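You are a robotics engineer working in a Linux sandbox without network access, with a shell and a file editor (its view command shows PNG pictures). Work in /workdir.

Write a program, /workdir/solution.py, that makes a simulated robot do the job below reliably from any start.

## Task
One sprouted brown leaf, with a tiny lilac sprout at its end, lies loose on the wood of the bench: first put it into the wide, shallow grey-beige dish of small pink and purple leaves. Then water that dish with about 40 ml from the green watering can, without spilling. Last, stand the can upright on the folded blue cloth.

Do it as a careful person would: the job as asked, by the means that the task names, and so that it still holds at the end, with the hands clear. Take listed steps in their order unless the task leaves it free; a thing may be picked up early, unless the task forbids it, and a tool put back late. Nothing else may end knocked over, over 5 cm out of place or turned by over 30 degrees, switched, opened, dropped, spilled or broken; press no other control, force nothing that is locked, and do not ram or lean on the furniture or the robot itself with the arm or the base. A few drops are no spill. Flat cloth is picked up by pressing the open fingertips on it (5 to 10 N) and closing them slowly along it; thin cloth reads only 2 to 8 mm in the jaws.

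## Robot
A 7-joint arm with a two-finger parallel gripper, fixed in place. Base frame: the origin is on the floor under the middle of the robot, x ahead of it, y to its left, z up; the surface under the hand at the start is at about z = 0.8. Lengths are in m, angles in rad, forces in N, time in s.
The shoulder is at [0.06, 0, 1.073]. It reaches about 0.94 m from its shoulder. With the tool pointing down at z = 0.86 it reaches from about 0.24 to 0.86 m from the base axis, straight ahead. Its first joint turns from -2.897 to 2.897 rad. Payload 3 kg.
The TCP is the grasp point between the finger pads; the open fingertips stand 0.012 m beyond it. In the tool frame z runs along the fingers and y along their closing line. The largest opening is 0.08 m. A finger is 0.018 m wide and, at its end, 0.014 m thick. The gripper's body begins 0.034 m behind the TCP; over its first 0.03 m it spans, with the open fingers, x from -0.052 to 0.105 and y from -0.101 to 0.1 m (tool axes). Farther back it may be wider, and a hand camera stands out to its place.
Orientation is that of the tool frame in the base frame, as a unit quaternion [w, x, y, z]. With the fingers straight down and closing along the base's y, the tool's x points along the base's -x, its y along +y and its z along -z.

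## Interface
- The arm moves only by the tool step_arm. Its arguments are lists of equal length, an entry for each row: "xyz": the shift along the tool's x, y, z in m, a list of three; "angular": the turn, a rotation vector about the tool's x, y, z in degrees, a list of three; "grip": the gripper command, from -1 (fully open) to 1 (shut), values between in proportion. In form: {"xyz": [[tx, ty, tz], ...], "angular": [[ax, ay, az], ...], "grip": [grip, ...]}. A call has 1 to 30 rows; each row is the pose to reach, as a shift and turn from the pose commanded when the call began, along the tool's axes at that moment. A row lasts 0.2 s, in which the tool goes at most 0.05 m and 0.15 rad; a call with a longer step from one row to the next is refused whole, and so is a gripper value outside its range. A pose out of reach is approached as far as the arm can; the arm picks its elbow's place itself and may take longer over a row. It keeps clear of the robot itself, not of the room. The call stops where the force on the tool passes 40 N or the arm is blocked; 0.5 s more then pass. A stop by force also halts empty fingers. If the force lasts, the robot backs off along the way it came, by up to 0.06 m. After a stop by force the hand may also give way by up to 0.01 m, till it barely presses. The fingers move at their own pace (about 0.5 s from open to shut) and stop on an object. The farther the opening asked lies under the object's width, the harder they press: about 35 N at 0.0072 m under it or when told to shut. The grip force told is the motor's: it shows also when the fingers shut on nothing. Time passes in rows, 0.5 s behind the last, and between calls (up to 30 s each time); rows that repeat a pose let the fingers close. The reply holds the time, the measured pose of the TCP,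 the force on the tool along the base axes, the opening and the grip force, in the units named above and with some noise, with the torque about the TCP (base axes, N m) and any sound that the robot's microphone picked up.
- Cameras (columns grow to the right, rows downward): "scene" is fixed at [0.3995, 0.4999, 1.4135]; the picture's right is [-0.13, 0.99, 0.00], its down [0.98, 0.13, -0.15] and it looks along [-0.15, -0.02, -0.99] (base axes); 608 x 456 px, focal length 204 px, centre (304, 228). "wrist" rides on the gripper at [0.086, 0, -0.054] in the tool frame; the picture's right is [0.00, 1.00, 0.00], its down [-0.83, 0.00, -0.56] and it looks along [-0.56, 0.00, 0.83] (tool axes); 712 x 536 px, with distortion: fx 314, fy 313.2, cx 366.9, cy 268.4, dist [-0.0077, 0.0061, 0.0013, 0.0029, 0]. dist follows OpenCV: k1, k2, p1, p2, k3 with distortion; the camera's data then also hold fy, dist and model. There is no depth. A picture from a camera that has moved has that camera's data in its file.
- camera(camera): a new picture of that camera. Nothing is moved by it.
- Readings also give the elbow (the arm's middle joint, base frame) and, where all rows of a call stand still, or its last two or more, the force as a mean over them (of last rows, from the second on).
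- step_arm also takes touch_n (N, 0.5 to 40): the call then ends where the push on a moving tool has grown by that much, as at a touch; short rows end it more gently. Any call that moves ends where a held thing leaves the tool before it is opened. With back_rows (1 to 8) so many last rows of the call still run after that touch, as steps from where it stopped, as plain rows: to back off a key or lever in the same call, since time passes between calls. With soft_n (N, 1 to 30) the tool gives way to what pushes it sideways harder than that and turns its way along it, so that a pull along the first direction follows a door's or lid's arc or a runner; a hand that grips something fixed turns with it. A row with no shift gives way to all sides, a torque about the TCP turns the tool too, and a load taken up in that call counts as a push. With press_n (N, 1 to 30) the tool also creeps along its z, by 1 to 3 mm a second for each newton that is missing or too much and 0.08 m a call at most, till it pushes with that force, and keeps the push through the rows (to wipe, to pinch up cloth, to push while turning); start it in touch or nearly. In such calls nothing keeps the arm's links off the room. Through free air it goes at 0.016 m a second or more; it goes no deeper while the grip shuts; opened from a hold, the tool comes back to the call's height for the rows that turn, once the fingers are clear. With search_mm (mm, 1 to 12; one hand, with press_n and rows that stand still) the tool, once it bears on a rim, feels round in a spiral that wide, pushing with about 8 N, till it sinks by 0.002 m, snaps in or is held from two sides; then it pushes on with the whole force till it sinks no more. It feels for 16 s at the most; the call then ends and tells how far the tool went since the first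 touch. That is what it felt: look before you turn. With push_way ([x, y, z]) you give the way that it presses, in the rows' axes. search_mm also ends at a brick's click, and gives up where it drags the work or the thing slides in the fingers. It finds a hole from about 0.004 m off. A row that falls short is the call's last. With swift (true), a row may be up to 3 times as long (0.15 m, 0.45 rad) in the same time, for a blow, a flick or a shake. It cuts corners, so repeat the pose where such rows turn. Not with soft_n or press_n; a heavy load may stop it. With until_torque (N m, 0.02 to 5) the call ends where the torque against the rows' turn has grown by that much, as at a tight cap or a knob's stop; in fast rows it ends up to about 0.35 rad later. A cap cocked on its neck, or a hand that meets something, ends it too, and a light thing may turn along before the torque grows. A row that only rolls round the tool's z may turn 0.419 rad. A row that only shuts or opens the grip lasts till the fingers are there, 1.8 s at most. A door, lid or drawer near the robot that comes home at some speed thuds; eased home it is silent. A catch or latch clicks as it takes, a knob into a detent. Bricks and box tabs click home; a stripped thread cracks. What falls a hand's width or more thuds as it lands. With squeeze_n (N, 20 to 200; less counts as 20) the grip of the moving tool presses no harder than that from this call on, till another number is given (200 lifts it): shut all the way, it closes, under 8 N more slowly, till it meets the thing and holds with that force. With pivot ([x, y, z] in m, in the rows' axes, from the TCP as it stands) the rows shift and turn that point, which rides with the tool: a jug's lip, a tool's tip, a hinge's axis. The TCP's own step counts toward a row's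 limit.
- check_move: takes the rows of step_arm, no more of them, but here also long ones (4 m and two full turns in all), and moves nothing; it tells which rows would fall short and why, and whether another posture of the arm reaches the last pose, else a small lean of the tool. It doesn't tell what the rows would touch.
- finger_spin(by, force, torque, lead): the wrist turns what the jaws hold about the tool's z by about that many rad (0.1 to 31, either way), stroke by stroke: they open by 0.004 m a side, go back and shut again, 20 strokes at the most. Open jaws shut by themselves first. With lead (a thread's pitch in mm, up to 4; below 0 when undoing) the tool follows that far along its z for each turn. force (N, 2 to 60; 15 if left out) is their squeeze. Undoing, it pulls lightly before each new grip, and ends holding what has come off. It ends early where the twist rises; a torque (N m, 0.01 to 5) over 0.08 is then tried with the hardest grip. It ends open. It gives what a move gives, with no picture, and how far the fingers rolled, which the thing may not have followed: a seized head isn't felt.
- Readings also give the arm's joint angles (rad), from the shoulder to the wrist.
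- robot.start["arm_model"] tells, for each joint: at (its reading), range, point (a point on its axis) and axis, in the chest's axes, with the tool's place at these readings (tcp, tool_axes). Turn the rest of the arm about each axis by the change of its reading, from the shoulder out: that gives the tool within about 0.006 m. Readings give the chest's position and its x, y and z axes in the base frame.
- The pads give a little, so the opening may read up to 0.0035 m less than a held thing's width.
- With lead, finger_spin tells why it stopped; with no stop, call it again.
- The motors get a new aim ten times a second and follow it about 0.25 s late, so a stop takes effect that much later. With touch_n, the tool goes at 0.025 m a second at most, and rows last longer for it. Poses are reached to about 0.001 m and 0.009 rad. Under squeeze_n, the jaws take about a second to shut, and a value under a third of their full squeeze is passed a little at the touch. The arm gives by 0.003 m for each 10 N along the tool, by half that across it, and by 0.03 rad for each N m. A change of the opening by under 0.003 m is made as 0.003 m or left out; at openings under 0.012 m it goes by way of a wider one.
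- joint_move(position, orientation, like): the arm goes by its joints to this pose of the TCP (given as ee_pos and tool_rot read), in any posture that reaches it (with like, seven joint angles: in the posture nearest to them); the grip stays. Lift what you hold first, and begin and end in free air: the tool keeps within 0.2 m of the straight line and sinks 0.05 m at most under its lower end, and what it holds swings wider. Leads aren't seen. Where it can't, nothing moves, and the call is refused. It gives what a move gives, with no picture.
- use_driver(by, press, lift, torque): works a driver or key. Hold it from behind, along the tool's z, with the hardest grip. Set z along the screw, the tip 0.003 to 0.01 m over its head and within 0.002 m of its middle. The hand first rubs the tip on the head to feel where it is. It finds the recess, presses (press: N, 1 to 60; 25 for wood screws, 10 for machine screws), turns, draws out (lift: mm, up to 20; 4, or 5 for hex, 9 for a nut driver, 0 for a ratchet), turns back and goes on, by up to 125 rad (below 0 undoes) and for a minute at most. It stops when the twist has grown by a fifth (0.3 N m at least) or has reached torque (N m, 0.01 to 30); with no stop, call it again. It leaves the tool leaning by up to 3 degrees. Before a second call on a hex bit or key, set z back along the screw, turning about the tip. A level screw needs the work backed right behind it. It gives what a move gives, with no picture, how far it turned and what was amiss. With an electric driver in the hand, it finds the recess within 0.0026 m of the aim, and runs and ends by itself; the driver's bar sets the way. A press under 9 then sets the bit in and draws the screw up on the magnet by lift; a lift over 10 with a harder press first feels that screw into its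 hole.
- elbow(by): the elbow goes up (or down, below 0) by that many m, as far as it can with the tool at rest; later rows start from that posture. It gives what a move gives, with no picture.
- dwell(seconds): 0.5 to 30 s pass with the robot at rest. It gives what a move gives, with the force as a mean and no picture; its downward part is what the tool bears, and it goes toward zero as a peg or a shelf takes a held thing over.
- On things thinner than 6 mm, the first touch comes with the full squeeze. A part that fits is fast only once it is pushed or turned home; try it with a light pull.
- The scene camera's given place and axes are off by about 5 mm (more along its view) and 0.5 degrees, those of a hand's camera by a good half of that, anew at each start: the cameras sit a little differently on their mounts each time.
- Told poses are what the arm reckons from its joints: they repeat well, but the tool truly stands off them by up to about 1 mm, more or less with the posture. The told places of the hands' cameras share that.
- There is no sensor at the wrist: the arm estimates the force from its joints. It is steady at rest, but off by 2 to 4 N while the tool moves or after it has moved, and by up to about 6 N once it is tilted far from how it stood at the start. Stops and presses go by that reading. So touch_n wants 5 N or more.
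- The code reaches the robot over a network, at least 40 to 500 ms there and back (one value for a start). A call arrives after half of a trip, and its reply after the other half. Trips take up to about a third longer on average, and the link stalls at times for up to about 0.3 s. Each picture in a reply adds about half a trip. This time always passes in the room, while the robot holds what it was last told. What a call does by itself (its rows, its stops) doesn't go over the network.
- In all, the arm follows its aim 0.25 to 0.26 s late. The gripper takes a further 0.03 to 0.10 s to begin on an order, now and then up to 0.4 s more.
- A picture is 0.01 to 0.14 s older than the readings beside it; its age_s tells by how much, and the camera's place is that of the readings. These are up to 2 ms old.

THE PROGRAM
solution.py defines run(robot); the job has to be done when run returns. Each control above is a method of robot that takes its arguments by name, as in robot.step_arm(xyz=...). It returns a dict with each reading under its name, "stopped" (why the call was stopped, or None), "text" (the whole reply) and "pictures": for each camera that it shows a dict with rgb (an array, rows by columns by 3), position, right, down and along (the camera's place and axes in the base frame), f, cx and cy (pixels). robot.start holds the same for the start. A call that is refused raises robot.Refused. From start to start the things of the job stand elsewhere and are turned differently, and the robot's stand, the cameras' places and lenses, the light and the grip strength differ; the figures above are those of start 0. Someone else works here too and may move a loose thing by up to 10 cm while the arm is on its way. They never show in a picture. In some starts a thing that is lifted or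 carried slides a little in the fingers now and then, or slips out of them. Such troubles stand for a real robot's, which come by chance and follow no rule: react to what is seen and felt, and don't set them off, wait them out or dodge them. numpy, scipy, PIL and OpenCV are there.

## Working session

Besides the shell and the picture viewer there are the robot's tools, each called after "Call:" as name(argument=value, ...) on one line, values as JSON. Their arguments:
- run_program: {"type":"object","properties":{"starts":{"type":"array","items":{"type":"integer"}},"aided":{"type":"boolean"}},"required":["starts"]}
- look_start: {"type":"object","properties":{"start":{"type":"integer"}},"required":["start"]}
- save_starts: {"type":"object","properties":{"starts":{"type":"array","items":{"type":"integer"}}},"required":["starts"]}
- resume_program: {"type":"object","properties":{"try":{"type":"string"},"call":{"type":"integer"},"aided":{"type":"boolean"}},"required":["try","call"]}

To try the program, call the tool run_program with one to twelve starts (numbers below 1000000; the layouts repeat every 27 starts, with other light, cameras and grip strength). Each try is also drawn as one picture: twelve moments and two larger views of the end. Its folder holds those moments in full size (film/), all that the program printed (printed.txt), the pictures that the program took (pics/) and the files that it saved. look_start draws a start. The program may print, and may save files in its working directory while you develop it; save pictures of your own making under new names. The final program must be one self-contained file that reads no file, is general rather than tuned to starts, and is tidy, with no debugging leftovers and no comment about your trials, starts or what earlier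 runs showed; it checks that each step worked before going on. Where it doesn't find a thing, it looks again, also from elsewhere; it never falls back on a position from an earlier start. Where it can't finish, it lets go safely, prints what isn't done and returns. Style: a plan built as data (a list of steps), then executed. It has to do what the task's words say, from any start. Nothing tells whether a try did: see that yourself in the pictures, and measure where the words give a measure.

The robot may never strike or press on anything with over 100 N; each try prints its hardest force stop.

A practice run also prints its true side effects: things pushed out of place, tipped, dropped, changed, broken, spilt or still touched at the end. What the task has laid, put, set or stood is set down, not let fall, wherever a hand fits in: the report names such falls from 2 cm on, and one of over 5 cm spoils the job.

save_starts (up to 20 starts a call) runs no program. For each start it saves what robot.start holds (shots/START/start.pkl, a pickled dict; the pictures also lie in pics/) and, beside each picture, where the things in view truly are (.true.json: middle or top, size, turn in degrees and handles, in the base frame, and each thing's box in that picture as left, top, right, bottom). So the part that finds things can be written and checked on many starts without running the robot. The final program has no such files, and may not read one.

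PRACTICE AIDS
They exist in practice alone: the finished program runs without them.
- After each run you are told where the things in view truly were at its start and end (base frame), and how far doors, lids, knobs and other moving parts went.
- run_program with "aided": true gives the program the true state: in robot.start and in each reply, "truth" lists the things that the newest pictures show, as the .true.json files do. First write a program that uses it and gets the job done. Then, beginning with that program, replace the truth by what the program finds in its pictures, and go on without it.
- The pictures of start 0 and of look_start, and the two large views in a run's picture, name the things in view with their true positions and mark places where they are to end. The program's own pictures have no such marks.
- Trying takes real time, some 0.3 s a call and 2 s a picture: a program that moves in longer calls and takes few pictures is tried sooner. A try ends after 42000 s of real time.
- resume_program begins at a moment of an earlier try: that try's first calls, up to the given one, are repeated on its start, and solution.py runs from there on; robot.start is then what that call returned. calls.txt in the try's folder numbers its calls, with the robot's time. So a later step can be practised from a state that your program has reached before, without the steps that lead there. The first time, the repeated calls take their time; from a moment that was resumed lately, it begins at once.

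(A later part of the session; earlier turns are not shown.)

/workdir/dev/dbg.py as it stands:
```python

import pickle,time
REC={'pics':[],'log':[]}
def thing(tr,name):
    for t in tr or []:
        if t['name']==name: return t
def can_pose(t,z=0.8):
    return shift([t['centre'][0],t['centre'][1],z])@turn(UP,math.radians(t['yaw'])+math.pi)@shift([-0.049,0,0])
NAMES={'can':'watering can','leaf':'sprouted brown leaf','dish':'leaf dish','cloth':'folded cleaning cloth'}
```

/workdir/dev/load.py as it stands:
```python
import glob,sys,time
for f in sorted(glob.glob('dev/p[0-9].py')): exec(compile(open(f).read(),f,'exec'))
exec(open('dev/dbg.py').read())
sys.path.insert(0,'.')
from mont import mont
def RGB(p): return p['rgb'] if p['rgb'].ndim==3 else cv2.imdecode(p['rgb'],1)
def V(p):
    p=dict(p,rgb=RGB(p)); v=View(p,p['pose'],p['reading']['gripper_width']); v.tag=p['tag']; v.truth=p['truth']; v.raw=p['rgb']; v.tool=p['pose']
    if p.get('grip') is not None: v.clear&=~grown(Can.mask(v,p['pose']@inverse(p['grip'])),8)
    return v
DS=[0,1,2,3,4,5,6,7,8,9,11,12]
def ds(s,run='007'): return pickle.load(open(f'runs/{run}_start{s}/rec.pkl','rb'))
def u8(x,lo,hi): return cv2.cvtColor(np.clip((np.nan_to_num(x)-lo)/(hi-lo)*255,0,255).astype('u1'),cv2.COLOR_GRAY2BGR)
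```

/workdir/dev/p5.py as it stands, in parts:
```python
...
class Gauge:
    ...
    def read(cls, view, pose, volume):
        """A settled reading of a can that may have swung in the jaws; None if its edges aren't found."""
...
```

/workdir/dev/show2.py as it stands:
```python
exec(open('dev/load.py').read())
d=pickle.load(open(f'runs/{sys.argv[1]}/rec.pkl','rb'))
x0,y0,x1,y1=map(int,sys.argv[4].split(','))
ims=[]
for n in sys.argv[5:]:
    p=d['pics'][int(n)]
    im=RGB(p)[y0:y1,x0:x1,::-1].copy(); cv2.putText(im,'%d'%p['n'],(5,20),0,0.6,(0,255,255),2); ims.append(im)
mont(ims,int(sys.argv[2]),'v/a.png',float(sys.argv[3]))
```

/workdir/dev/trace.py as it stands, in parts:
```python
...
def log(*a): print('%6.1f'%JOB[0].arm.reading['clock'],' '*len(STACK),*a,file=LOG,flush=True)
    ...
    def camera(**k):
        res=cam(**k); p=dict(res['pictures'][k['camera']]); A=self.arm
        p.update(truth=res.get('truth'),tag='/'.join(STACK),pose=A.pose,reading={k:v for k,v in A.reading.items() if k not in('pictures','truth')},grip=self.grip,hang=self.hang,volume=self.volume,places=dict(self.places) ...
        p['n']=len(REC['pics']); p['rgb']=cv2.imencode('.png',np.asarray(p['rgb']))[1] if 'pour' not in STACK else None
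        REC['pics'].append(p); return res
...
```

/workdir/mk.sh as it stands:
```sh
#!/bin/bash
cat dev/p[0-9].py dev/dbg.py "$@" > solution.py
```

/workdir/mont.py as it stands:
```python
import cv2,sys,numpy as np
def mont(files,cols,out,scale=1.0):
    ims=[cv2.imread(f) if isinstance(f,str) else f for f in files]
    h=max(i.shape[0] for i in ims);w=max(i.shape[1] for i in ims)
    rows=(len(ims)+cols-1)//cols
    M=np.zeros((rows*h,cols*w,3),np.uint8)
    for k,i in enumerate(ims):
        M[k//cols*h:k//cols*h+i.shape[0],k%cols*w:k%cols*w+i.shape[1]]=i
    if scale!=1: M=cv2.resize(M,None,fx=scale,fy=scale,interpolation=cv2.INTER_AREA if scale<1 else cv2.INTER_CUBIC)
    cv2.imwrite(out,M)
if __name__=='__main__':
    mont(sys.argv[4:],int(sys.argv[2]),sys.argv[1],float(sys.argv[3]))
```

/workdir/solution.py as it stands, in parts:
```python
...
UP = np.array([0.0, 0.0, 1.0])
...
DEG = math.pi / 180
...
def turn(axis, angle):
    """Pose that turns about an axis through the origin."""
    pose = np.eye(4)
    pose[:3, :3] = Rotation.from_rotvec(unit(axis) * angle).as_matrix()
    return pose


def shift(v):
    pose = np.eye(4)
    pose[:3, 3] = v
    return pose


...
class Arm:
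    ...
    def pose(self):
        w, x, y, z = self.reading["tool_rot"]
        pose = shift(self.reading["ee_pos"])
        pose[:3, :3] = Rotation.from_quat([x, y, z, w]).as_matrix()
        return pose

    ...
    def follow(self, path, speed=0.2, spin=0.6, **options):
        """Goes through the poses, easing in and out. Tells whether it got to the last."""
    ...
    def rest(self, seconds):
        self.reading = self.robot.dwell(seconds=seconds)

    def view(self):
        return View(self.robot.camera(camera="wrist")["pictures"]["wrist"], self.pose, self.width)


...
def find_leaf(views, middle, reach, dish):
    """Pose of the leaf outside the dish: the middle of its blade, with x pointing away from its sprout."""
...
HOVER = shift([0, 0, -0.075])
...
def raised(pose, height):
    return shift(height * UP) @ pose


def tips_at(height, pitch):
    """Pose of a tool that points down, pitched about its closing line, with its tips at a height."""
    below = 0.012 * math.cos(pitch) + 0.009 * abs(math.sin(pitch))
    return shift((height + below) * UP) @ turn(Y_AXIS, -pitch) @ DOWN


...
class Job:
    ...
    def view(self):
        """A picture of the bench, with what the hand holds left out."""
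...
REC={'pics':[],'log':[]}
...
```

```bash
cd /workdir && grep -v "held thing left" runs/016_start11/log.txt | cut -c1-200
```

```text
  52.4  0 flip 0 seen 3.9 3.6 -1 grip 6.3 3.1 -4 34:0.0 32:0.3 28:2.1 | lifted 2.1
  69.1  1 flip 0 seen 4.5 4.2 0 grip 14.3 4.6 -15 35:0.0 32:0.0 28:0.1 26:2.6 | lifted 2.7
  86.7  2 flip 0 seen 5.2 6.0 3 grip 11.5 6.5 23 35:0.1 30:1.7 | lifted 0.0
 104.6  3 flip 0 seen 5.0 6.2 5 grip 6.8 6.5 -13 35:0.1 32:0.2 28:0.6 25:3.0 | lifted 3.3
 123.1  4 flip 0 seen 5.1 5.4 2 grip 7.9 5.7 18 35:0.1 31:0.9 29:1.6 | lifted 1.2
 142.4  5 flip 0 seen 4.8 4.5 -0 grip 10.8 4.9 -12 34:0.1 31:0.2 28:0.1 25:2.8 | lifted 3.0
 161.7  6 flip 0 seen 5.7 5.5 0 grip 10.7 5.6 17 35:0.1 32:0.0 28:1.4 26:4.2 | lifted 4.0
 180.2  7 flip 0 seen 5.0 4.7 -0 grip 9.8 5.2 14 35:0.1 32:0.0 28:1.6 | lifted 1.5
 200.3  8 flip 0 seen 5.1 5.6 0 grip 17.5 5.6 18 35:0.2 31:0.5 28:1.1 26:3.9 | lifted 4.1
 219.3  9 flip 0 seen 4.2 6.3 3 grip 8.6 6.7 -7 34:0.0 31:0.1 28:0.6 25:2.8 | lifted 2.6
 234.1  travel [ 26.  46.   9. 210.   0.   0.] route 13 cost 3.82 len 0.89 q [ 0.64  0.06 -0.18  2.54  0.02  0.53 -3.22]
 246.8  10 flip 180 seen 3.3 -2.0 3 grip 6.2 -1.2 11 35:0.1 32:0.1 23:15.5 | lifted 0.9
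 264.7  11 flip 180 seen 4.2 -2.4 4 grip 14.6 -1.5 27 34:0.0 32:0.0 28:1.8 | lifted 2.0
 284.0  12 flip 180 seen 3.9 -0.3 7 grip 7.6 -0.1 37 34:0.0 31:0.7 28:2.9 | lifted 2.7
 303.7  13 flip 180 seen 3.8 -0.7 6 grip 8.4 -0.0 25 34:0.0 31:0.1 29:1.2 26:3.7 | lifted 4.0
 320.5  14 flip 180 seen 4.3 -1.5 6 grip 5.6 -1.9 -8 35:0.0 32:0.1 28:0.2 25:3.1 | lifted 2.9
 338.3  15 flip 180 seen 4.8 -0.8 7 grip 6.2 -0.1 35 35:0.1 31:0.7 28:2.7 | lifted 3.1
 356.6  16 flip 180 seen 4.4 -0.9 7 grip 12.3 0.1 33 34:0.0 32:0.5 28:2.1 | lifted 2.3
 373.9  17 flip 180 seen 4.9 -0.5 7 grip 12.9 0.3 9 34:0.1 32:0.1 22:12.7 | lifted 0.5
 392.7  18 flip 180 seen 4.5 -0.4 8 grip 10.0 0.5 21 35:0.1 32:0.0 28:1.1 26:2.6 | lifted 1.5
 408.8  19 flip 180 seen 4.0 -1.3 6 grip 14.8 -1.3 10 34:0.0 31:0.1 28:0.7 25:2.5 | lifted 2.5
 422.7  travel [26. 46.  9. 30.  0.  0.] route 13 cost 3.19 len 0.89 q [-1.18 -0.71  1.69  2.46  1.    0.88 -0.75]
 435.8  20 flip 0 seen 4.0 3.9 -1 grip 15.4 3.9 13 35:0.0 32:0.1 28:0.6 26:1.5 | lifted 2.2
 453.0  21 flip 0 seen 5.5 5.6 2 grip 15.6 6.1 10 35:0.1 32:0.1 26:2.2 | lifted 0.1
 469.8  22 flip 0 seen 4.2 5.4 2 grip 11.8 6.0 0 35:0.0 32:0.2 29:0.1 25:2.3 | lifted 1.6
 484.7  23 flip 0 seen 5.8 5.6 3 grip 12.4 6.3 -5 34:0.1 32:0.1 28:0.0 25:0.5 FAIL 0.5
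 500.6  24 flip 0 seen 6.9 7.1 5 grip 7.4 7.3 -13 34:0.1 32:0.1 28:0.0 23:2.5 | lifted 1.0
 520.3  25 flip 0 seen 5.1 5.4 1 grip 13.4 5.0 6 35:0.0 31:0.0 28:0.1 26:2.2 | lifted 1.6
 538.8  26 flip 0 seen 5.6 5.3 2 grip 15.8 5.5 28 34:0.1 32:0.1 26:2.6 | lifted 0.0
 559.5  27 flip 0 seen 4.2 4.5 0 grip 8.8 4.0 34 35:0.1 32:0.0 28:0.1 26:3.5 | lifted 3.2
 577.6  28 flip 0 seen 5.1 5.5 1 grip 12.9 5.2 23 35:0.0 31:0.1 28:0.9 26:0.5 FAIL 0.5
 592.6  29 flip 0 seen 6.1 6.0 4 grip 10.9 7.1 -5 34:0.2 31:0.1 28:0.1 26:0.0 FAIL 0.0
 605.4  travel [ 26.  46.   9. 210.   0.   0.] route 13 cost 3.25 len 0.89 q [-0.32  0.09  0.77  2.54 -0.1   0.54 -3.13]
 616.2  30 flip 180 seen 2.9 -3.9 -2 grip 4.9 -3.7 -12 35:0.0 31:0.0 28:0.1 25:0.3 FAIL 0.3
 630.6  31 flip 180 seen 3.4 -4.8 -2 grip 10.7 -4.3 -16 34:0.0 32:0.1 28:0.1 26:0.5 FAIL 0.5
 646.8  32 flip 180 seen 3.8 -3.2 1 grip 2.2 -2.4 27 35:0.1 32:0.1 29:0.0 25:1.9 | lifted 2.1
 665.6  33 flip 180 seen 4.5 -2.9 5 grip 5.0 -3.6 10 34:0.0 31:0.1 28:0.1 23:3.7 | lifted 0.1
 684.9  34 flip 180 seen 5.2 -1.9 7 grip 10.9 -1.7 21 34:0.1 31:0.1 28:0.0 20:15.8 | lifted 0.9
 705.2  35 flip 180 seen 5.0 -1.4 8 grip 10.4 -1.1 39 34:0.2 31:0.0 29:0.8 26:3.7 | lifted 3.2
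 724.3  36 flip 180 seen 5.2 -0.9 9 grip 14.3 0.7 21 35:0.1 32:0.1 29:0.0 25:1.1 | lifted 0.7
 742.4  37 flip 180 seen 4.3 -1.4 8 grip 11.5 -0.2 16 35:0.0 32:0.0 28:0.0 25:1.1 | lifted 0.8
 757.3  38 flip 180 seen 5.4 -1.6 7 grip 17.1 0.4 -0 35:0.0 32:0.1 29:0.0 25:0.4 FAIL 0.4
 774.1  39 flip 180 seen 5.3 -1.6 7 grip 12.8 -0.5 18 35:0.1 32:0.1 29:0.1 25:1.4 | lifted 1.4
```

```bash
cd /workdir && cut -c1-130 runs/016_start11/log.txt | head -60; sed -n 112,135p runs/016_start11/calls.txt; ls runs/016_start11; head -c 600 runs/016_start11/printed.txt
```

```text
  50.4  send False {} z 0.8130 aim 0.8130 w 0.0281 2.1 F [1.3, 0.3, 0.5] stopped in row 3: the held thing left the tool; the comma
  52.4  0 flip 0 seen 3.9 3.6 -1 grip 6.3 3.1 -4 34:0.0 32:0.3 28:2.1 | lifted 2.1
  65.8  send False {} z 0.8134 aim 0.8134 w 0.0281 0.1 F [-0.2, -1.2, 0.3] stopped in row 3: the held thing left the tool; the com
  69.1  1 flip 0 seen 4.5 4.2 0 grip 14.3 4.6 -15 35:0.0 32:0.0 28:0.1 26:2.6 | lifted 2.7
  86.7  2 flip 0 seen 5.2 6.0 3 grip 11.5 6.5 23 35:0.1 30:1.7 | lifted 0.0
 104.6  send False {} z 0.8149 aim 0.8333 w 0.0252 3.3 F [0.7, -2.1, 1.8] stopped in row 1: the held thing left the tool; the comm
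 104.6  3 flip 0 seen 5.0 6.2 5 grip 6.8 6.5 -13 35:0.1 32:0.2 28:0.6 25:3.0 | lifted 3.3
 123.1  4 flip 0 seen 5.1 5.4 2 grip 7.9 5.7 18 35:0.1 31:0.9 29:1.6 | lifted 1.2
 140.4  send False {} z 0.8131 aim 0.8131 w 0.025 2.8 F [1.0, -1.4, -0.1] stopped in row 3: the held thing left the tool; the comm
 142.4  5 flip 0 seen 4.8 4.5 -0 grip 10.8 4.9 -12 34:0.1 31:0.2 28:0.1 25:2.8 | lifted 3.0
 158.3  send False {} z 0.8135 aim 0.8135 w 0.0281 1.4 F [-0.1, -1.5, 1.2] stopped in row 3: the held thing left the tool; the com
 161.7  6 flip 0 seen 5.7 5.5 0 grip 10.7 5.6 17 35:0.1 32:0.0 28:1.4 26:4.2 | lifted 4.0
 178.2  send False {} z 0.8132 aim 0.8132 w 0.0281 1.6 F [-0.2, -2.0, 0.6] stopped in row 3: the held thing left the tool; the com
 180.2  7 flip 0 seen 5.0 4.7 -0 grip 9.8 5.2 14 35:0.1 32:0.0 28:1.6 | lifted 1.5
 200.3  8 flip 0 seen 5.1 5.6 0 grip 17.5 5.6 18 35:0.2 31:0.5 28:1.1 26:3.9 | lifted 4.1
 217.3  send False {} z 0.8135 aim 0.8135 w 0.0252 2.8 F [1.9, -0.1, 2.0] stopped in row 3: the held thing left the tool; the comm
 219.3  9 flip 0 seen 4.2 6.3 3 grip 8.6 6.7 -7 34:0.0 31:0.1 28:0.6 25:2.8 | lifted 2.6
 234.1  travel [ 26.  46.   9. 210.   0.   0.] route 13 cost 3.82 len 0.89 q [ 0.64  0.06 -0.18  2.54  0.02  0.53 -3.22]
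 244.8  send False {} z 0.8125 aim 0.8126 w 0.0229 15.5 F [2.6, -1.2, 0.6] stopped in row 3: the held thing left the tool; the com
 246.8  10 flip 180 seen 3.3 -2.0 3 grip 6.2 -1.2 11 35:0.1 32:0.1 23:15.5 | lifted 0.9
 262.7  send False {} z 0.8125 aim 0.8125 w 0.0278 1.8 F [0.5, -1.0, 1.3] stopped in row 3: the held thing left the tool; the comm
 264.7  11 flip 180 seen 4.2 -2.4 4 grip 14.6 -1.5 27 34:0.0 32:0.0 28:1.8 | lifted 2.0
 280.6  send False {} z 0.8140 aim 0.8140 w 0.0312 0.7 F [1.0, -1.6, 0.3] stopped in row 3: the held thing left the tool; the comm
 282.0  send False {} z 0.8140 aim 0.8140 w 0.0281 2.9 F [0.9, -1.6, 0.3] stopped in row 3: the held thing left the tool; the comm
 284.0  12 flip 180 seen 3.9 -0.3 7 grip 7.6 -0.1 37 34:0.0 31:0.7 28:2.9 | lifted 2.7
 303.7  13 flip 180 seen 3.8 -0.7 6 grip 8.4 -0.0 25 34:0.0 31:0.1 29:1.2 26:3.7 | lifted 4.0
 320.5  send False {} z 0.8141 aim 0.8331 w 0.0252 2.9 F [0.3, -0.6, 0.7] stopped in row 1: the held thing left the tool; the comm
 320.5  14 flip 180 seen 4.3 -1.5 6 grip 5.6 -1.9 -8 35:0.0 32:0.1 28:0.2 25:3.1 | lifted 2.9
 334.9  send False {} z 0.8132 aim 0.8132 w 0.0312 0.7 F [0.5, -1.4, 0.1] stopped in row 3: the held thing left the tool; the comm
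 336.3  send False {} z 0.8132 aim 0.8132 w 0.0281 2.7 F [0.5, -1.4, 0.1] stopped in row 3: the held thing left the tool; the comm
 338.3  15 flip 180 seen 4.8 -0.8 7 grip 6.2 -0.1 35 35:0.1 31:0.7 28:2.7 | lifted 3.1
 354.5  send False {} z 0.8132 aim 0.8131 w 0.0281 2.1 F [0.4, -1.8, 1.8] stopped in row 3: the held thing left the tool; the comm
 356.6  16 flip 180 seen 4.4 -0.9 7 grip 12.3 0.1 33 34:0.0 32:0.5 28:2.1 | lifted 2.3
 371.9  send False {} z 0.8138 aim 0.8138 w 0.0221 12.7 F [0.4, -2.0, 0.0] stopped in row 3: the held thing left the tool; the com
 373.9  17 flip 180 seen 4.9 -0.5 7 grip 12.9 0.3 9 34:0.1 32:0.1 22:12.7 | lifted 0.5
 389.5  send False {} z 0.8137 aim 0.8137 w 0.0281 1.1 F [0.8, -0.7, 0.6] stopped in row 3: the held thing left the tool; the comm
 392.7  18 flip 180 seen 4.5 -0.4 8 grip 10.0 0.5 21 35:0.1 32:0.0 28:1.1 26:2.6 | lifted 1.5
 408.8  send False {} z 0.8150 aim 0.8336 w 0.025 2.5 F [1.2, 0.7, 0.9] stopped in row 1: the held thing left the tool; the comman
 408.8  19 flip 180 seen 4.0 -1.3 6 grip 14.8 -1.3 10 34:0.0 31:0.1 28:0.7 25:2.5 | lifted 2.5
 422.7  travel [26. 46.  9. 30.  0.  0.] route 13 cost 3.19 len 0.89 q [-1.18 -0.71  1.69  2.46  1.    0.88 -0.75]
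 435.8  20 flip 0 seen 4.0 3.9 -1 grip 15.4 3.9 13 35:0.0 32:0.1 28:0.6 26:1.5 | lifted 2.2
 453.0  21 flip 0 seen 5.5 5.6 2 grip 15.6 6.1 10 35:0.1 32:0.1 26:2.2 | lifted 0.1
 469.8  send False {} z 0.8139 aim 0.8328 w 0.0252 1.6 F [1.6, -0.1, 0.5] stopped in row 2: the held thing left the tool; the comm
 469.8  22 flip 0 seen 4.2 5.4 2 grip 11.8 6.0 0 35:0.0 32:0.2 29:0.1 25:2.3 | lifted 1.6
 484.7  send False {} z 0.8134 aim 0.8134 w 0.0252 0.5 F [0.7, -0.2, -0.1] stopped in row 3: the held thing left the tool; the com
 484.7  23 flip 0 seen 5.8 5.6 3 grip 12.4 6.3 -5 34:0.1 32:0.1 28:0.0 25:0.5 FAIL 0.5
 498.6  send False {} z 0.8132 aim 0.8132 w 0.0234 2.5 F [1.2, -0.6, 2.6] stopped in row 3: the held thing left the tool; the comm
 500.6  24 flip 0 seen 6.9 7.1 5 grip 7.4 7.3 -13 34:0.1 32:0.1 28:0.0 23:2.5 | lifted 1.0
 520.3  25 flip 0 seen 5.1 5.4 1 grip 13.4 5.0 6 35:0.0 31:0.0 28:0.1 26:2.2 | lifted 1.6
 538.8  26 flip 0 seen 5.6 5.3 2 grip 15.8 5.5 28 34:0.1 32:0.1 26:2.6 | lifted 0.0
 556.3  send False {} z 0.8133 aim 0.8132 w 0.0283 0.1 F [1.5, -0.1, 0.7] stopped in row 3: the held thing left the tool; the comm
 559.5  27 flip 0 seen 4.2 4.5 0 grip 8.8 4.0 34 35:0.1 32:0.0 28:0.1 26:3.5 | lifted 3.2
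 577.6  send False {} z 0.8139 aim 0.8139 w 0.0255 0.5 F [0.4, -0.1, 1.5] stopped in row 3: the held thing left the tool; the comm
 577.6  28 flip 0 seen 5.1 5.5 1 grip 12.9 5.2 23 35:0.0 31:0.1 28:0.9 26:0.5 FAIL 0.5
 592.6  29 flip 0 seen 6.1 6.0 4 grip 10.9 7.1 -5 34:0.2 31:0.1 28:0.1 26:0.0 FAIL 0.0
 605.4  travel [ 26.  46.   9. 210.   0.   0.] route 13 cost 3.25 len 0.89 q [-0.32  0.09  0.77  2.54 -0.1   0.54 -3.13]
 616.2  30 flip 180 seen 2.9 -3.9 -2 grip 4.9 -3.7 -12 35:0.0 31:0.0 28:0.1 25:0.3 FAIL 0.3
 630.6  31 flip 180 seen 3.4 -4.8 -2 grip 10.7 -4.3 -16 34:0.0 32:0.1 28:0.1 26:0.5 FAIL 0.5
 646.8  send False {} z 0.8137 aim 0.8325 w 0.025 2.1 F [1.7, -1.1, 0.6] stopped in row 1: the held thing left the tool; the comma
 646.8  32 flip 180 seen 3.8 -3.2 1 grip 2.2 -2.4 27 35:0.1 32:0.1 29:0.0 25:1.9 | lifted 2.1
112 178.2 s step_arm
113 180.2 s step_arm
114 182.2 s step_arm
115 184.0 s step_arm
116 186.1 s step_arm
117 186.2 s camera
118 188.5 s step_arm
119 191.6 s step_arm
120 193.0 s step_arm
121 194.2 s step_arm
122 195.4 s step_arm
123 196.8 s step_arm
124 198.3 s step_arm
125 200.3 s step_arm
126 202.3 s step_arm
127 204.2 s step_arm
128 206.2 s step_arm
129 206.3 s camera
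130 207.4 s step_arm
131 210.5 s step_arm
132 211.9 s step_arm
133 213.1 s step_arm
134 214.3 s step_arm
135 215.6 s step_arm
calls.txt
film
film.png
log.txt
pics
printed.txt
rec.pkl
solution.py
```

```bash
cd /workdir && python - <<'EOF'
exec(open('dev/load.py').read())
d=ds(11,'016')
for p in d['pics'][::3]:
    t=thing(p['truth'],NAMES['leaf']); print(p['n'],{k:v for k,v in t.items() if k not in('name','centre','yaw')})
print(d['pics'][0]['reading'])
EOF
python dev/show2.py 016_start11 5 1.6 280,170,460,330 0 9 10 11 12 17 18 19 30 39
```

```text
0 {'size': [0.048, 0.045, 0.021], 'tilt': 42, 'foot_top_z': [0.779, 0.838]}
3 {'size': [0.048, 0.045, 0.021], 'tilt': 42, 'foot_top_z': [0.779, 0.838]}
6 {'size': [0.048, 0.045, 0.021], 'tilt': 42, 'foot_top_z': [0.779, 0.838]}
9 {'size': [0.048, 0.045, 0.021], 'tilt': 42, 'foot_top_z': [0.779, 0.838]}
12 {'size': [0.048, 0.045, 0.021], 'tilt': 41, 'foot_top_z': [0.779, 0.838]}
15 {'size': [0.048, 0.045, 0.021], 'tilt': 41, 'foot_top_z': [0.779, 0.838]}
18 {'size': [0.048, 0.045, 0.021], 'tilt': 41, 'foot_top_z': [0.779, 0.838]}
21 {'size': [0.048, 0.045, 0.021], 'tilt': 41, 'foot_top_z': [0.779, 0.838]}
24 {'size': [0.048, 0.045, 0.021], 'tilt': 41, 'foot_top_z': [0.779, 0.838]}
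27 {'size': [0.048, 0.045, 0.021], 'tilt': 41, 'foot_top_z': [0.779, 0.838]}
30 {'size': [0.048, 0.045, 0.021], 'tilt': 41, 'foot_top_z': [0.779, 0.838]}
33 {'size': [0.048, 0.045, 0.021], 'tilt': 41, 'foot_top_z': [0.779, 0.838]}
36 {'size': [0.048, 0.045, 0.021], 'tilt': 41, 'foot_top_z': [0.779, 0.838]}
39 {'size': [0.048, 0.045, 0.021], 'tilt': 41, 'foot_top_z': [0.779, 0.838]}
{'stopped': None, 'text': "clock: 40.8\nee_pos: [0.4695, 0.2015, 0.8906]\ntool_rot: [-0.001, -0.248, 0.969, 0.001]\nft_force: [0.8, -2.3, 0.2]\nmoment: [0.39, 0.13, -0.06]\ngripper_width: 0.0798\ngripper_force: 0.1\njoint angles: [0.154, 0.058, 0.3, 2.543, -0.03, 0.546, -0.024]\nelbow: [0.152, 0.0391, 1.384]\njoints allow a turn about the tool's z of: [2.094, -3.665]\nchest position: [0.0, -0.0001, 1.0732]\nchest axes: [[1.0, 0.0, 0.0], [0.0, 1.0, 0.0], [0.0, 0.0, 1.0]]", 'clock': 40.8, 'ee_pos': [0.4695, 0.2015, 0.8906], 'tool_rot': [-0.001, -0.248, 0.969, 0.001], 'ft_force': [0.8, -2.3, 0.2], 'moment': [0.39, 0.13, -0.06], 'gripper_width': 0.0798, 'gripper_force': 0.1, 'joint angles': [0.154, 0.058, 0.3, 2.543, -0.03, 0.546, -0.024], 'elbow': [0.152, 0.0391, 1.384], "joints allow a turn about the tool's z of": [2.094, -3.665], 'chest position': [0.0, -0.0001, 1.0732], 'chest axes': [[1.0, 0.0, 0.0], [0.0, 1.0, 0.0], [0.0, 0.0, 1.0]]}
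```

View /workdir/v/a.png

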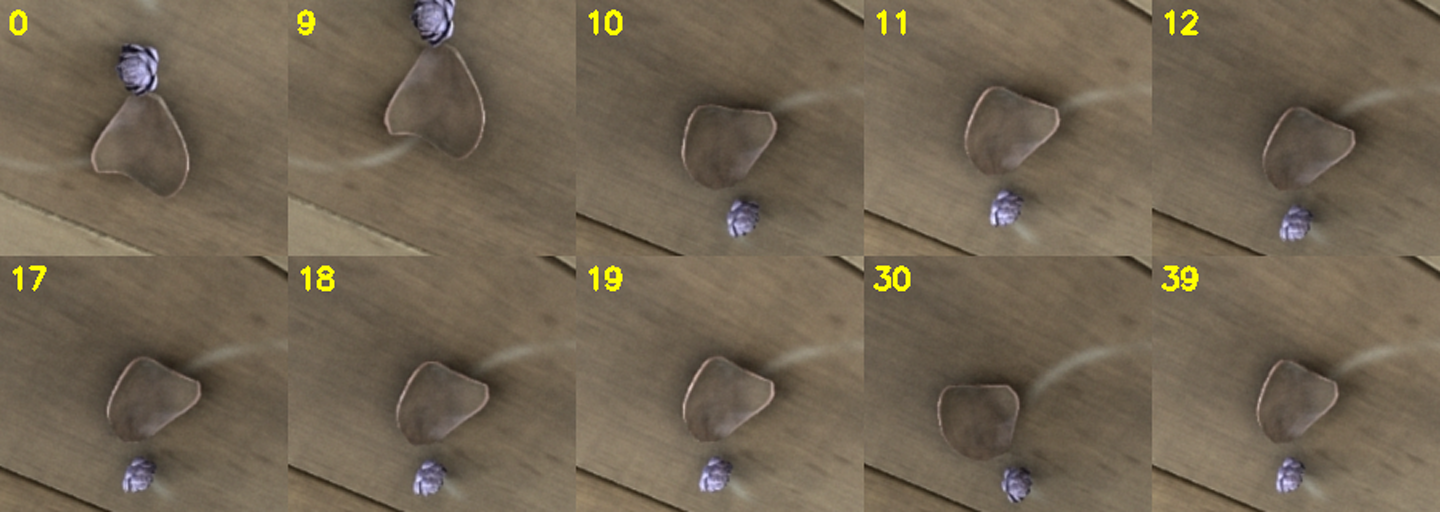

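```bash
cd /workdir && cat > dev/e9.py <<'EOF'
def _run(robot):
    J=Job(robot); A=J.arm; rng=np.random.default_rng(3); out=[]
    P=A.pose@shift([-0.003,0,0.0015])
    def order(w,rows=1,move=0.0):
        t=A.reading['clock']
        A.reading=robot.step_arm(xyz=[[0,0,move]]*rows,angular=[[0,0,0]]*rows,grip=[1-2*w/0.08]*rows)
        return '%.1f>%.1f:%.1f(%.1f)%s'%(w*1000,A.width*1000,A.squeeze,A.reading['clock']-t,'S' if A.reading['stopped'] else '')
    def wait():
        A.rest(0.5); return '%.1f:%.1f'%(A.width*1000,A.squeeze)
    A.follow([P@HOVER])
    for k in range(6):
        order(0.045); log('air',' '.join(order(w,1,(k%2)*0.0005*(-1)**i) for i,w in enumerate(np.arange(0.041,0.015,-0.0032))))
    order(0.06); A.follow([P],speed=0.05)
    for k in range(24):
        order(0.045); log('go',order(0.0285,1,(k%2)*0.0005*(-1)**(k//2)),wait(),wait(),wait())
    for k in range(24):
        order(0.045); order(0.0349); log('step',order(0.0317),wait(),'|',order(0.0285,1,(k%2)*0.0005*(-1)**(k//2)),wait(),wait(),wait())
    order(0.08); J.view()
EOF
./mk.sh dev/trace.py dev/e9.py; python -c "import ast;ast.parse(open('solution.py').read())"
```

```text
(no output)
```

Call:
resume_program(try="013_start11", call=24, aided=false)

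```text
start 11: the program ran to its end; ended at 461 s after 377 calls; force stops 0; side effects: none; picture: runs/017_start11/film.png
truly, at the start (base frame, m): sprouted brown leaf middle [0.471, 0.193, 0.809], turned -118.0 degrees; leaf dish middle [0.775, 0.206, 0.819], turned -90.0 degrees; watering can middle [0.575, -0.204, 0.894], turned -86.0 degrees; folded cleaning cloth middle [0.304, 0.36, 0.81], turned 78.0 degrees; jade cutting middle [0.746, -0.15, 0.897], turned -90.0 degrees; clay pot with the jade middle [0.746, -0.15, 0.847], turned -90.0 degrees; tub of potting mix middle [0.53, -0.56, 0.831], turned -90.0 degrees
truly, at the end (base frame, m): sprouted brown leaf middle [0.463, 0.194, 0.809], turned -85.0 degrees; leaf dish middle [0.775, 0.206, 0.819], turned -90.0 degrees; watering can middle [0.575, -0.204, 0.894], turned -86.0 degrees; folded cleaning cloth middle [0.304, 0.36, 0.81], turned 78.0 degrees; sprouted shrivelled leaf middle [0.708, 0.223, 0.823], turned -90.0 degrees; sprouted pink leaf middle [0.704, 0.254, 0.824], turned -90.0 degrees; sprouted purple leaf middle [0.726, 0.182, 0.823], turned -90.0 degrees; callused leaf middle [0.517, 0.461, 0.809], turned -90.0 degrees; callused leaf middle [0.546, 0.453, 0.81], turned -90.0 degrees; sprouted pink leaf middle [0.748, 0.236, 0.824], turned -90.0 degrees; bare green leaf middle [0.744, 0.273, 0.821], turned -90.0 degrees; sprouted purple leaf middle [0.752, 0.153, 0.823], turned -90.0 degrees; callused leaf middle [0.574, 0.466, 0.808], turned -90.0 degrees; sprouted pink leaf middle [0.766, 0.191, 0.824], turned -90.0 degrees; wide clay saucer middle [0.545, 0.49, 0.811], turned -90.0 degrees; sprouted pink leaf middle [0.766, 0.127, 0.823], turned -90.0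 degrees
```

```bash
cd /workdir && cut -c1-200 runs/017_start11/log.txt
```

```text
  51.2  air 41.0>40.8:0.0(0.8) 37.8>37.7:0.1(1.3) 34.6>34.8:0.1(0.8) 31.4>31.7:0.0(0.9) 28.2>27.8:0.1(0.8) 25.0>24.7:0.0(1.3) 21.8>21.8:0.1(1.3) 18.6>18.7:0.1(1.4) 15.4>15.9:0.1(0.8)
  62.6  air 41.0>40.8:0.0(1.3) 37.8>37.7:0.0(1.4) 34.6>34.8:0.1(0.8) 31.4>31.7:0.1(1.3) 28.2>27.8:0.1(1.3) 25.0>24.7:0.1(0.9) 21.8>21.8:0.0(0.8) 18.6>18.7:0.0(1.3) 15.4>15.9:0.0(1.3)
  75.6  air 41.0>40.8:0.0(1.3) 37.8>37.7:0.0(1.3) 34.6>34.8:0.1(1.3) 31.4>31.7:0.0(1.4) 28.2>27.8:0.1(1.3) 25.0>24.7:0.0(1.3) 21.8>21.8:0.1(1.3) 18.6>18.7:0.0(1.3) 15.4>15.9:0.1(1.4)
  87.0  air 41.0>40.8:0.0(1.3) 37.8>37.7:0.1(1.3) 34.6>34.8:0.1(0.9) 31.4>31.7:0.1(1.3) 28.2>27.8:0.0(0.8) 25.0>24.7:0.1(1.3) 21.8>21.8:0.0(1.3) 18.6>18.7:0.0(1.4) 15.4>15.9:0.1(0.8)
  98.8  air 41.0>40.8:0.0(1.4) 37.8>37.7:0.0(0.8) 34.6>34.8:0.0(0.8) 31.4>31.7:0.0(1.3) 28.2>27.8:0.1(1.3) 25.0>24.7:0.0(0.9) 21.8>21.8:0.1(1.3) 18.6>18.7:0.0(1.3) 15.4>15.9:0.1(1.3)
 110.3  air 41.0>40.8:0.1(0.9) 37.8>37.7:0.0(0.8) 34.6>34.8:0.0(1.3) 31.4>31.7:0.0(1.4) 28.2>27.8:0.0(1.3) 25.0>24.7:0.1(0.8) 21.8>21.8:0.1(1.3) 18.6>18.7:0.2(1.3) 15.4>15.9:0.0(1.4)
 119.7  go 28.5>29.4:2.4(1.1) 28.6:0.5 28.9:0.8 28.9:0.8
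 125.3  go 28.5>28.6:0.0(1.2)S 28.6:0.3 28.6:0.5 28.6:0.7
 130.8  go 28.5>27.0:7.1(1.1) 29.6:0.1 28.9:0.3 28.9:0.6
 136.9  go 28.5>28.9:0.1(1.7) 28.9:0.2 28.9:0.3 28.9:0.0
 142.3  go 28.5>26.8:2.4(1.2) 26.8:0.9 26.8:1.5 26.8:1.6
 147.7  go 28.5>27.0:2.2(1.0) 26.8:1.4 26.8:2.1 26.8:1.7
 153.3  go 28.5>26.8:2.2(1.2) 26.8:1.1 26.8:1.1 26.8:1.8
 158.8  go 28.5>27.0:3.3(1.1) 26.8:1.6 26.8:1.5 26.8:1.9
 164.2  go 28.5>27.0:2.8(1.0) 26.8:1.7 26.8:1.2 26.8:1.6
 169.8  go 28.5>26.8:2.0(1.2) 26.8:2.1 26.8:1.7 26.8:1.4
 175.4  go 28.5>26.8:2.2(1.3) 26.8:1.7 26.8:1.4 26.8:2.4
 180.8  go 28.5>27.0:2.8(1.0) 26.8:1.2 26.8:1.7 26.8:1.6
 186.5  go 28.5>26.8:2.1(1.2) 26.8:1.4 26.8:2.2 26.8:1.6
 191.9  go 28.5>27.0:2.7(1.0) 26.8:1.6 26.8:1.8 26.8:1.9
 197.5  go 28.5>26.8:1.9(1.2) 26.8:1.0 26.8:1.9 26.8:2.0
 203.1  go 28.5>26.8:2.4(1.2) 26.8:1.1 26.8:2.0 26.8:1.3
 208.8  go 28.5>26.8:2.0(1.2) 29.6:0.1 24.7:21.3 28.9:1.1
 214.6  go 28.5>26.8:2.5(1.4) 26.8:1.3 26.8:1.1 26.8:1.9
 220.0  go 28.5>27.0:3.1(1.0) 26.8:1.7 26.8:1.8 26.8:1.8
 225.7  go 28.5>26.8:2.6(1.3) 29.6:0.0 28.1:1.4 27.8:0.5
 231.3  go 28.5>27.0:2.1(1.2) 26.8:1.6 26.8:1.8 26.8:1.6
 236.9  go 28.5>26.8:2.4(1.2) 26.8:1.6 26.8:1.4 26.8:1.9
 242.5  go 28.5>26.8:1.6(1.3) 29.6:0.1 27.8:24.1 28.9:0.4
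 248.2  go 28.5>26.8:2.1(1.2) 26.8:1.3 26.8:1.5 26.8:1.6
 256.6  step 31.7>31.7:0.0(1.3) 31.7:0.0 | 28.5>27.3:3.4(0.9) 26.8:1.5 26.8:1.2 26.8:1.7
 265.3  step 31.7>31.7:0.1(1.3) 31.7:0.1 | 28.5>27.3:3.7(0.9) 26.8:1.6 26.8:1.8 26.8:1.3
 274.0  step 31.7>31.7:0.0(1.3) 31.7:0.1 | 28.5>27.3:3.1(0.9) 26.8:1.7 26.8:1.0 26.8:2.1
 282.7  step 31.7>31.7:0.1(0.8) 31.7:0.1 | 28.5>26.8:2.0(1.3) 26.8:1.9 26.8:1.8 26.8:1.3
 291.9  step 31.7>31.7:0.0(1.3) 31.7:0.0 | 28.5>26.8:1.7(1.3) 26.8:1.4 26.8:2.0 26.8:1.9
 301.1  step 31.7>31.7:0.1(1.4) 31.7:0.0 | 28.5>26.8:1.8(1.3) 26.8:1.9 26.8:1.7 26.8:2.0
 310.3  step 31.7>31.7:0.0(1.4) 31.7:0.1 | 28.5>26.8:1.9(1.3) 26.8:1.6 26.8:1.2 26.8:1.4
 319.0  step 31.7>31.7:0.0(0.9) 31.7:0.0 | 28.5>26.8:2.2(1.3) 26.8:1.7 26.8:0.9 26.8:1.5
 328.2  step 31.7>31.7:0.0(1.4) 31.7:0.0 | 28.5>26.8:2.1(1.3) 26.8:1.4 26.8:1.8 26.8:1.7
 337.1  step 31.7>31.7:0.0(1.4) 31.7:0.0 | 28.5>27.3:3.1(0.8) 26.8:1.1 26.8:1.2 26.8:1.1
 345.3  step 31.7>31.7:0.1(0.8) 31.7:0.1 | 28.5>27.3:3.3(0.8) 26.8:1.5 26.8:1.3 26.8:1.7
 353.8  step 31.7>31.7:0.1(1.3) 31.7:0.0 | 28.5>27.3:3.3(0.8) 26.8:1.5 26.8:1.8 26.8:1.7
 362.5  step 31.7>31.7:0.0(1.3) 31.7:0.0 | 28.5>27.3:3.4(0.8) 26.8:1.6 26.8:1.4 26.8:1.3
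 371.7  step 31.7>31.7:0.0(1.3) 31.7:0.1 | 28.5>26.8:1.9(1.3) 26.8:1.4 26.8:2.1 26.8:1.3
 380.2  step 31.7>31.7:0.0(1.3) 31.7:0.0 | 28.5>27.3:2.8(0.8) 26.8:1.7 26.8:2.1 26.8:1.4
 389.4  step 31.7>31.7:0.1(1.3) 31.7:0.0 | 28.5>26.8:1.4(1.4) 26.8:1.5 26.8:2.2 26.8:1.6
 398.1  step 31.7>31.7:0.1(1.3) 31.7:0.1 | 28.5>27.3:3.1(0.8) 26.8:1.9 26.8:1.9 26.8:1.5
 406.8  step 31.7>31.7:0.0(1.3) 31.7:0.1 | 28.5>27.3:3.3(0.8) 26.8:1.3 26.8:1.8 26.8:1.7
 416.0  step 31.7>31.7:0.0(1.3) 31.7:0.0 | 28.5>26.8:2.1(1.3) 26.8:1.5 26.8:1.7 26.8:1.4
 424.4  step 31.7>31.7:0.0(1.3) 31.7:0.1 | 28.5>27.3:3.2(0.9) 26.8:1.8 26.8:1.9 26.8:1.8
 433.1  step 31.7>31.7:0.1(1.3) 31.7:0.0 | 28.5>27.3:3.0(0.9) 26.8:1.4 26.8:1.6 26.8:1.9
 441.8  step 31.7>31.7:0.0(0.8) 31.7:0.0 | 28.5>26.8:1.8(1.3) 26.8:1.6 26.8:2.0 26.8:1.9
 450.8  step 31.7>31.7:0.0(1.3) 31.7:0.1 | 28.5>26.8:1.8(1.3) 26.8:1.8 26.8:1.5 26.8:1.4
 459.5  step 31.7>31.7:0.0(0.8) 31.7:0.1 | 28.5>26.8:2.7(1.3) 26.8:1.7 26.8:1.8 26.8:2.4
```

```bash
cd /workdir && awk '$2>240 && $2<256' runs/016_start11/calls.txt; awk '$2>368 && $2<380' runs/016_start11/calls.txt; cat > dev/e10.py <<'EOF'
def _run(robot):
    J=Job(robot); A=J.arm
    for k in range(12):
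        r=robot.check_move(xyz=[[0,0,0]],angular=[[0,0,0]],grip=[A.grip]); log({k:v for k,v in r.items() if k in('clock','gripper_width','gripper_force')} or r)
EOF
./mk.sh dev/trace.py dev/e10.py
```

```text
146 241.0 s step_arm
147 242.2 s step_arm
148 243.5 s step_arm
149 244.8 s step_arm
150 246.8 s step_arm
151 248.8 s step_arm
152 250.8 s step_arm
153 252.1 s step_arm
154 252.2 s camera
155 254.5 s step_arm
225 368.4 s step_arm
226 369.6 s step_arm
227 370.8 s step_arm
228 371.9 s step_arm
229 373.9 s step_arm
230 375.9 s step_arm
231 377.9 s step_arm
232 379.1 s step_arm
233 379.3 s camera
```

Call:
resume_program(try="016_start11", call=154)

```text
start 11: the program ran to its end; ended at 254 s after 12 calls; force stops 0; side effects: dish leaf broken; picture: runs/018_start11/film.png
truly, at the start (base frame, m): sprouted brown leaf middle [0.471, 0.193, 0.809], turned -118.0 degrees; leaf dish middle [0.775, 0.206, 0.819], turned -90.0 degrees; watering can middle [0.575, -0.204, 0.894], turned -86.0 degrees; folded cleaning cloth middle [0.304, 0.36, 0.81], turned 78.0 degrees; jade cutting middle [0.746, -0.15, 0.897], turned -90.0 degrees; clay pot with the jade middle [0.746, -0.15, 0.847], turned -90.0 degrees; tub of potting mix middle [0.53, -0.56, 0.831], turned -90.0 degrees
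truly, at the end (base frame, m): sprouted brown leaf middle [0.462, 0.202, 0.809], turned -109.0 degrees; leaf dish middle [0.775, 0.206, 0.819], turned -90.0 degrees; watering can middle [0.575, -0.204, 0.894], turned -86.0 degrees; folded cleaning cloth middle [0.304, 0.36, 0.81], turned 78.0 degrees; sprouted shrivelled leaf middle [0.708, 0.223, 0.823], turned -90.0 degrees; sprouted pink leaf middle [0.704, 0.254, 0.824], turned -90.0 degrees; sprouted purple leaf middle [0.726, 0.182, 0.823], turned -90.0 degrees; callused leaf middle [0.517, 0.461, 0.809], turned -90.0 degrees; callused leaf middle [0.546, 0.453, 0.81], turned -90.0 degrees; sprouted pink leaf middle [0.748, 0.236, 0.824], turned -90.0 degrees; bare green leaf middle [0.744, 0.273, 0.821], turned -90.0 degrees; sprouted purple leaf middle [0.752, 0.153, 0.823], turned -90.0 degrees; callused leaf middle [0.574, 0.466, 0.808], turned -90.0 degrees; sprouted pink leaf middle [0.766, 0.191, 0.824], turned -90.0 degrees; wide clay saucer middle [0.545, 0.49, 0.811], turned -90.0 degrees; sprouted pink leaf middle [0.766, 0.127, 0.823], turned -90.0 degrees
```

```bash
cd /workdir && cut -c1-300 runs/018_start11/log.txt | head -4; tail -4 runs/018_start11/calls.txt
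```

```text
 252.2  {'stopped': None, 'text': 'every row is in reach', 'every row is in reach': '', 'pictures': {}}
 252.2  {'stopped': None, 'text': 'every row is in reach', 'every row is in reach': '', 'pictures': {}}
 252.2  {'stopped': None, 'text': 'every row is in reach', 'every row is in reach': '', 'pictures': {}}
 252.2  {'stopped': None, 'text': 'every row is in reach', 'every row is in reach': '', 'pictures': {}}
163 253.4 s check_move
164 253.5 s check_move
165 253.6 s check_move
166 253.7 s check_move
```

```bash
cd /workdir
cat > dev/e10.py <<'EOF'
def _run(robot):
    J=Job(robot); A=J.arm
    log('start',A.width,A.squeeze)
    r=robot.step_arm(xyz=[[0,0,0.0003]],angular=[[0,0,0]],grip=[1-2*0.0282/0.08]); log(r['clock'],r['gripper_width'],r['gripper_force'],r['stopped'])
    for k in range(14):
        r=robot.camera(camera='wrist'); log({k:v for k,v in r.items() if k in('clock','gripper_width','gripper_force')} or list(r))
EOF
./mk.sh dev/trace.py dev/e10.py
```

```text
(no output)
```

Call:
resume_program(try="016_start11", call=148)

```text
start 11: the program ran to its end; ended at 247 s after 15 calls; force stops 0; side effects: dish leaf broken; dish leaf is still touched; picture: runs/019_start11/film.png
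truly, at the start (base frame, m): sprouted brown leaf middle [0.471, 0.193, 0.809], turned -118.0 degrees; leaf dish middle [0.775, 0.206, 0.819], turned -90.0 degrees; watering can middle [0.575, -0.204, 0.894], turned -86.0 degrees; folded cleaning cloth middle [0.304, 0.36, 0.81], turned 78.0 degrees; jade cutting middle [0.746, -0.15, 0.897], turned -90.0 degrees; clay pot with the jade middle [0.746, -0.15, 0.847], turned -90.0 degrees; tub of potting mix middle [0.53, -0.56, 0.831], turned -90.0 degrees
truly, at the end (base frame, m): sprouted brown leaf middle [0.459, 0.197, 0.809], turned -94.0 degrees; leaf dish middle [0.775, 0.206, 0.819], turned -90.0 degrees; watering can middle [0.575, -0.204, 0.894], turned -86.0 degrees; folded cleaning cloth middle [0.304, 0.36, 0.81], turned 78.0 degrees; sprouted shrivelled leaf middle [0.708, 0.223, 0.823], turned -90.0 degrees; sprouted pink leaf middle [0.704, 0.254, 0.824], turned -90.0 degrees; sprouted purple leaf middle [0.726, 0.182, 0.823], turned -90.0 degrees; callused leaf middle [0.517, 0.461, 0.809], turned -90.0 degrees; callused leaf middle [0.546, 0.453, 0.81], turned -90.0 degrees; sprouted pink leaf middle [0.748, 0.236, 0.824], turned -90.0 degrees; sprouted purple leaf middle [0.752, 0.153, 0.823], turned -90.0 degrees; bare green leaf middle [0.744, 0.273, 0.821], turned -90.0 degrees; callused leaf middle [0.574, 0.466, 0.808], turned -90.0 degrees; sprouted pink leaf middle [0.766, 0.191, 0.824], turned -90.0 degrees; wide clay saucer middle [0.545, 0.49, 0.811], turned -90.0 degrees; sprouted pink leaf middle [0.766, 0.127, 0.823], turned -90.0 degrees
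```

```bash
cd /workdir && cut -c1-200 runs/019_start11/log.txt; tail -16 runs/019_start11/calls.txt | tr '\n' ';'
```

```text
 243.5  start 0.0315 0.1
 243.5  244.3 0.0286 7.8 None
 243.5  ['stopped', 'text', 'taken', 'pictures']
 243.5  ['stopped', 'text', 'taken', 'pictures']
 243.5  ['stopped', 'text', 'taken', 'pictures']
 243.5  ['stopped', 'text', 'taken', 'pictures']
 243.5  ['stopped', 'text', 'taken', 'pictures']
 243.5  ['stopped', 'text', 'taken', 'pictures']
 243.5  ['stopped', 'text', 'taken', 'pictures']
 243.5  ['stopped', 'text', 'taken', 'pictures']
 243.5  ['stopped', 'text', 'taken', 'pictures']
 243.5  ['stopped', 'text', 'taken', 'pictures']
 243.5  ['stopped', 'text', 'taken', 'pictures']
 243.5  ['stopped', 'text', 'taken', 'pictures']
 243.5  ['stopped', 'text', 'taken', 'pictures']
 243.5  ['stopped', 'text', 'taken', 'pictures']
148 243.5 s step_arm;149 244.3 s step_arm;150 244.4 s camera;151 244.6 s camera;152 244.8 s camera;153 245.0 s camera;154 245.2 s camera;155 245.4 s camera;156 245.6 s camera;157 245.8 s camera;158 246.1 s camera;159 246.3 s camera;160 246.5 s camera;161 246.7 s camera;162 246.9 s camera;163 247.1 s camera;
```

```bash
cd /workdir && python dev/show2.py 019_start11 7 1.15 280,290,460,470 0 1 2 3 4 5 6 7 8 9 10 11 12 13
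```

```text
(no output)
```

View /workdir/v/a.png

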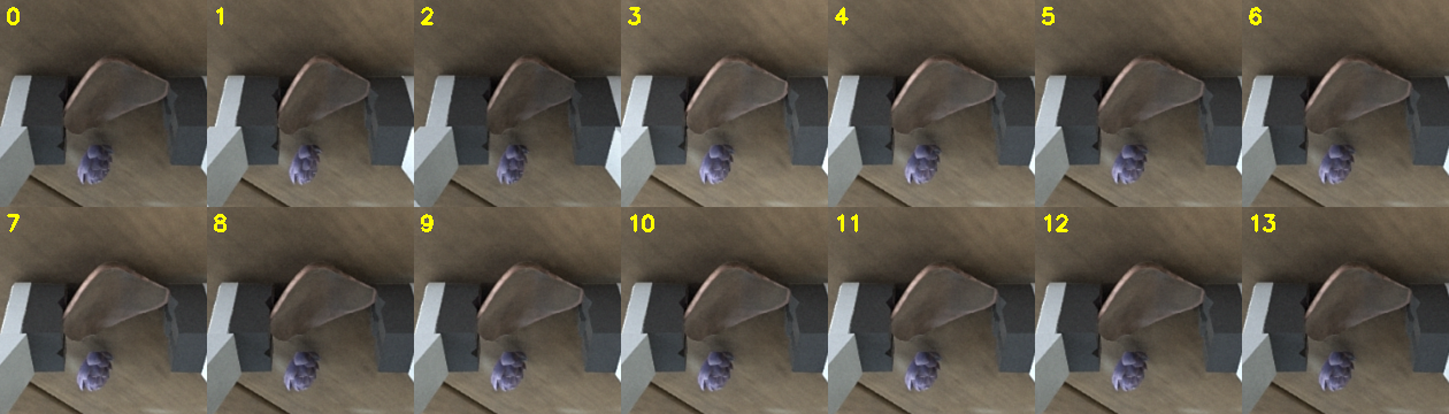

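```bash
cd /workdir && cat > dev/e8.py <<'EOF'
def _run(robot):
    J=Job(robot); A=J.arm; rng=np.random.default_rng(2); out=[]
    def order(w):
        t=A.reading['clock']; A.grip=1-2*w/0.08
        A.reading=robot.step_arm(xyz=[[0,0,0]],angular=[[0,0,0]],grip=[A.grip])
        return (A.reading['clock']-t,A.width*1000,A.squeeze,bool(A.reading['stopped']))
    def wait():
        A.rest(0.5); return (0,A.width*1000,A.squeeze,0)
    dish=shift([0.775,0.206,0.8]); A.follow([A.pose@HOVER]); home=None
    for k in range(N):
        P=find_leaf([J.view()],A.pose[:3,3],0.2,dish); t=thing(REC['pics'][-1]['truth'],NAMES['leaf']); REC['pics'][-1]['rgb']=None
        if P is None: log('lost'); break
        home=P if home is None else home
        dx=rng.uniform(0.003,0.009); dyaw=rng.uniform(0,20)
        goal=P@shift([dx,0,0])@turn(UP,dyaw*DEG)@tips_at(0.0012,0)
        A.follow([goal@shift([0,0,-0.03]),goal],speed=0.08)
        seq=close(A,order,wait)
        Q=A.pose; A.follow([raised(Q,0.02)],speed=0.05); seq.append(wait())
        J.view(); t2=thing(REC['pics'][-1]['truth'],NAMES['leaf']); REC['pics'][-1]['rgb']=None
        out.append((dx*1000,dyaw,t['tilt'],t2['centre'][2],t2['tilt'],seq))
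        A.follow([home@shift([dx,0,0])@turn(UP,(dyaw-10)*DEG)@tips_at(0.0015,0)],speed=0.08)
        order(0.06); A.follow([home@tips_at(0.0012,0)@HOVER])
    pickle.dump(out,open('out.pkl','wb'))
EOF
cat > dev/e8a.py <<'EOF'
N=70
def close(A,order,wait): return [order(0.0268),wait(),wait(),wait()]
EOF
cat > dev/o8.py <<'EOF'
import pickle,sys
for k,(dx,dy,t,z,t2,seq) in enumerate(pickle.load(open(f'runs/{sys.argv[1]}/out.pkl','rb'))):
    print(k,'%.0f %.0f t%d z%d'%(dx,dy,t,round(z*1000-809)),' '.join('%.1f:%.1f%s'%(w,f,'S'*s) for d,w,f,s in seq[-int(sys.argv[2]):]))
EOF
./mk.sh dev/trace.py dev/e8.py dev/e8a.py; python -c "import ast;ast.parse(open('solution.py').read())"
```

```text
(no output)
```

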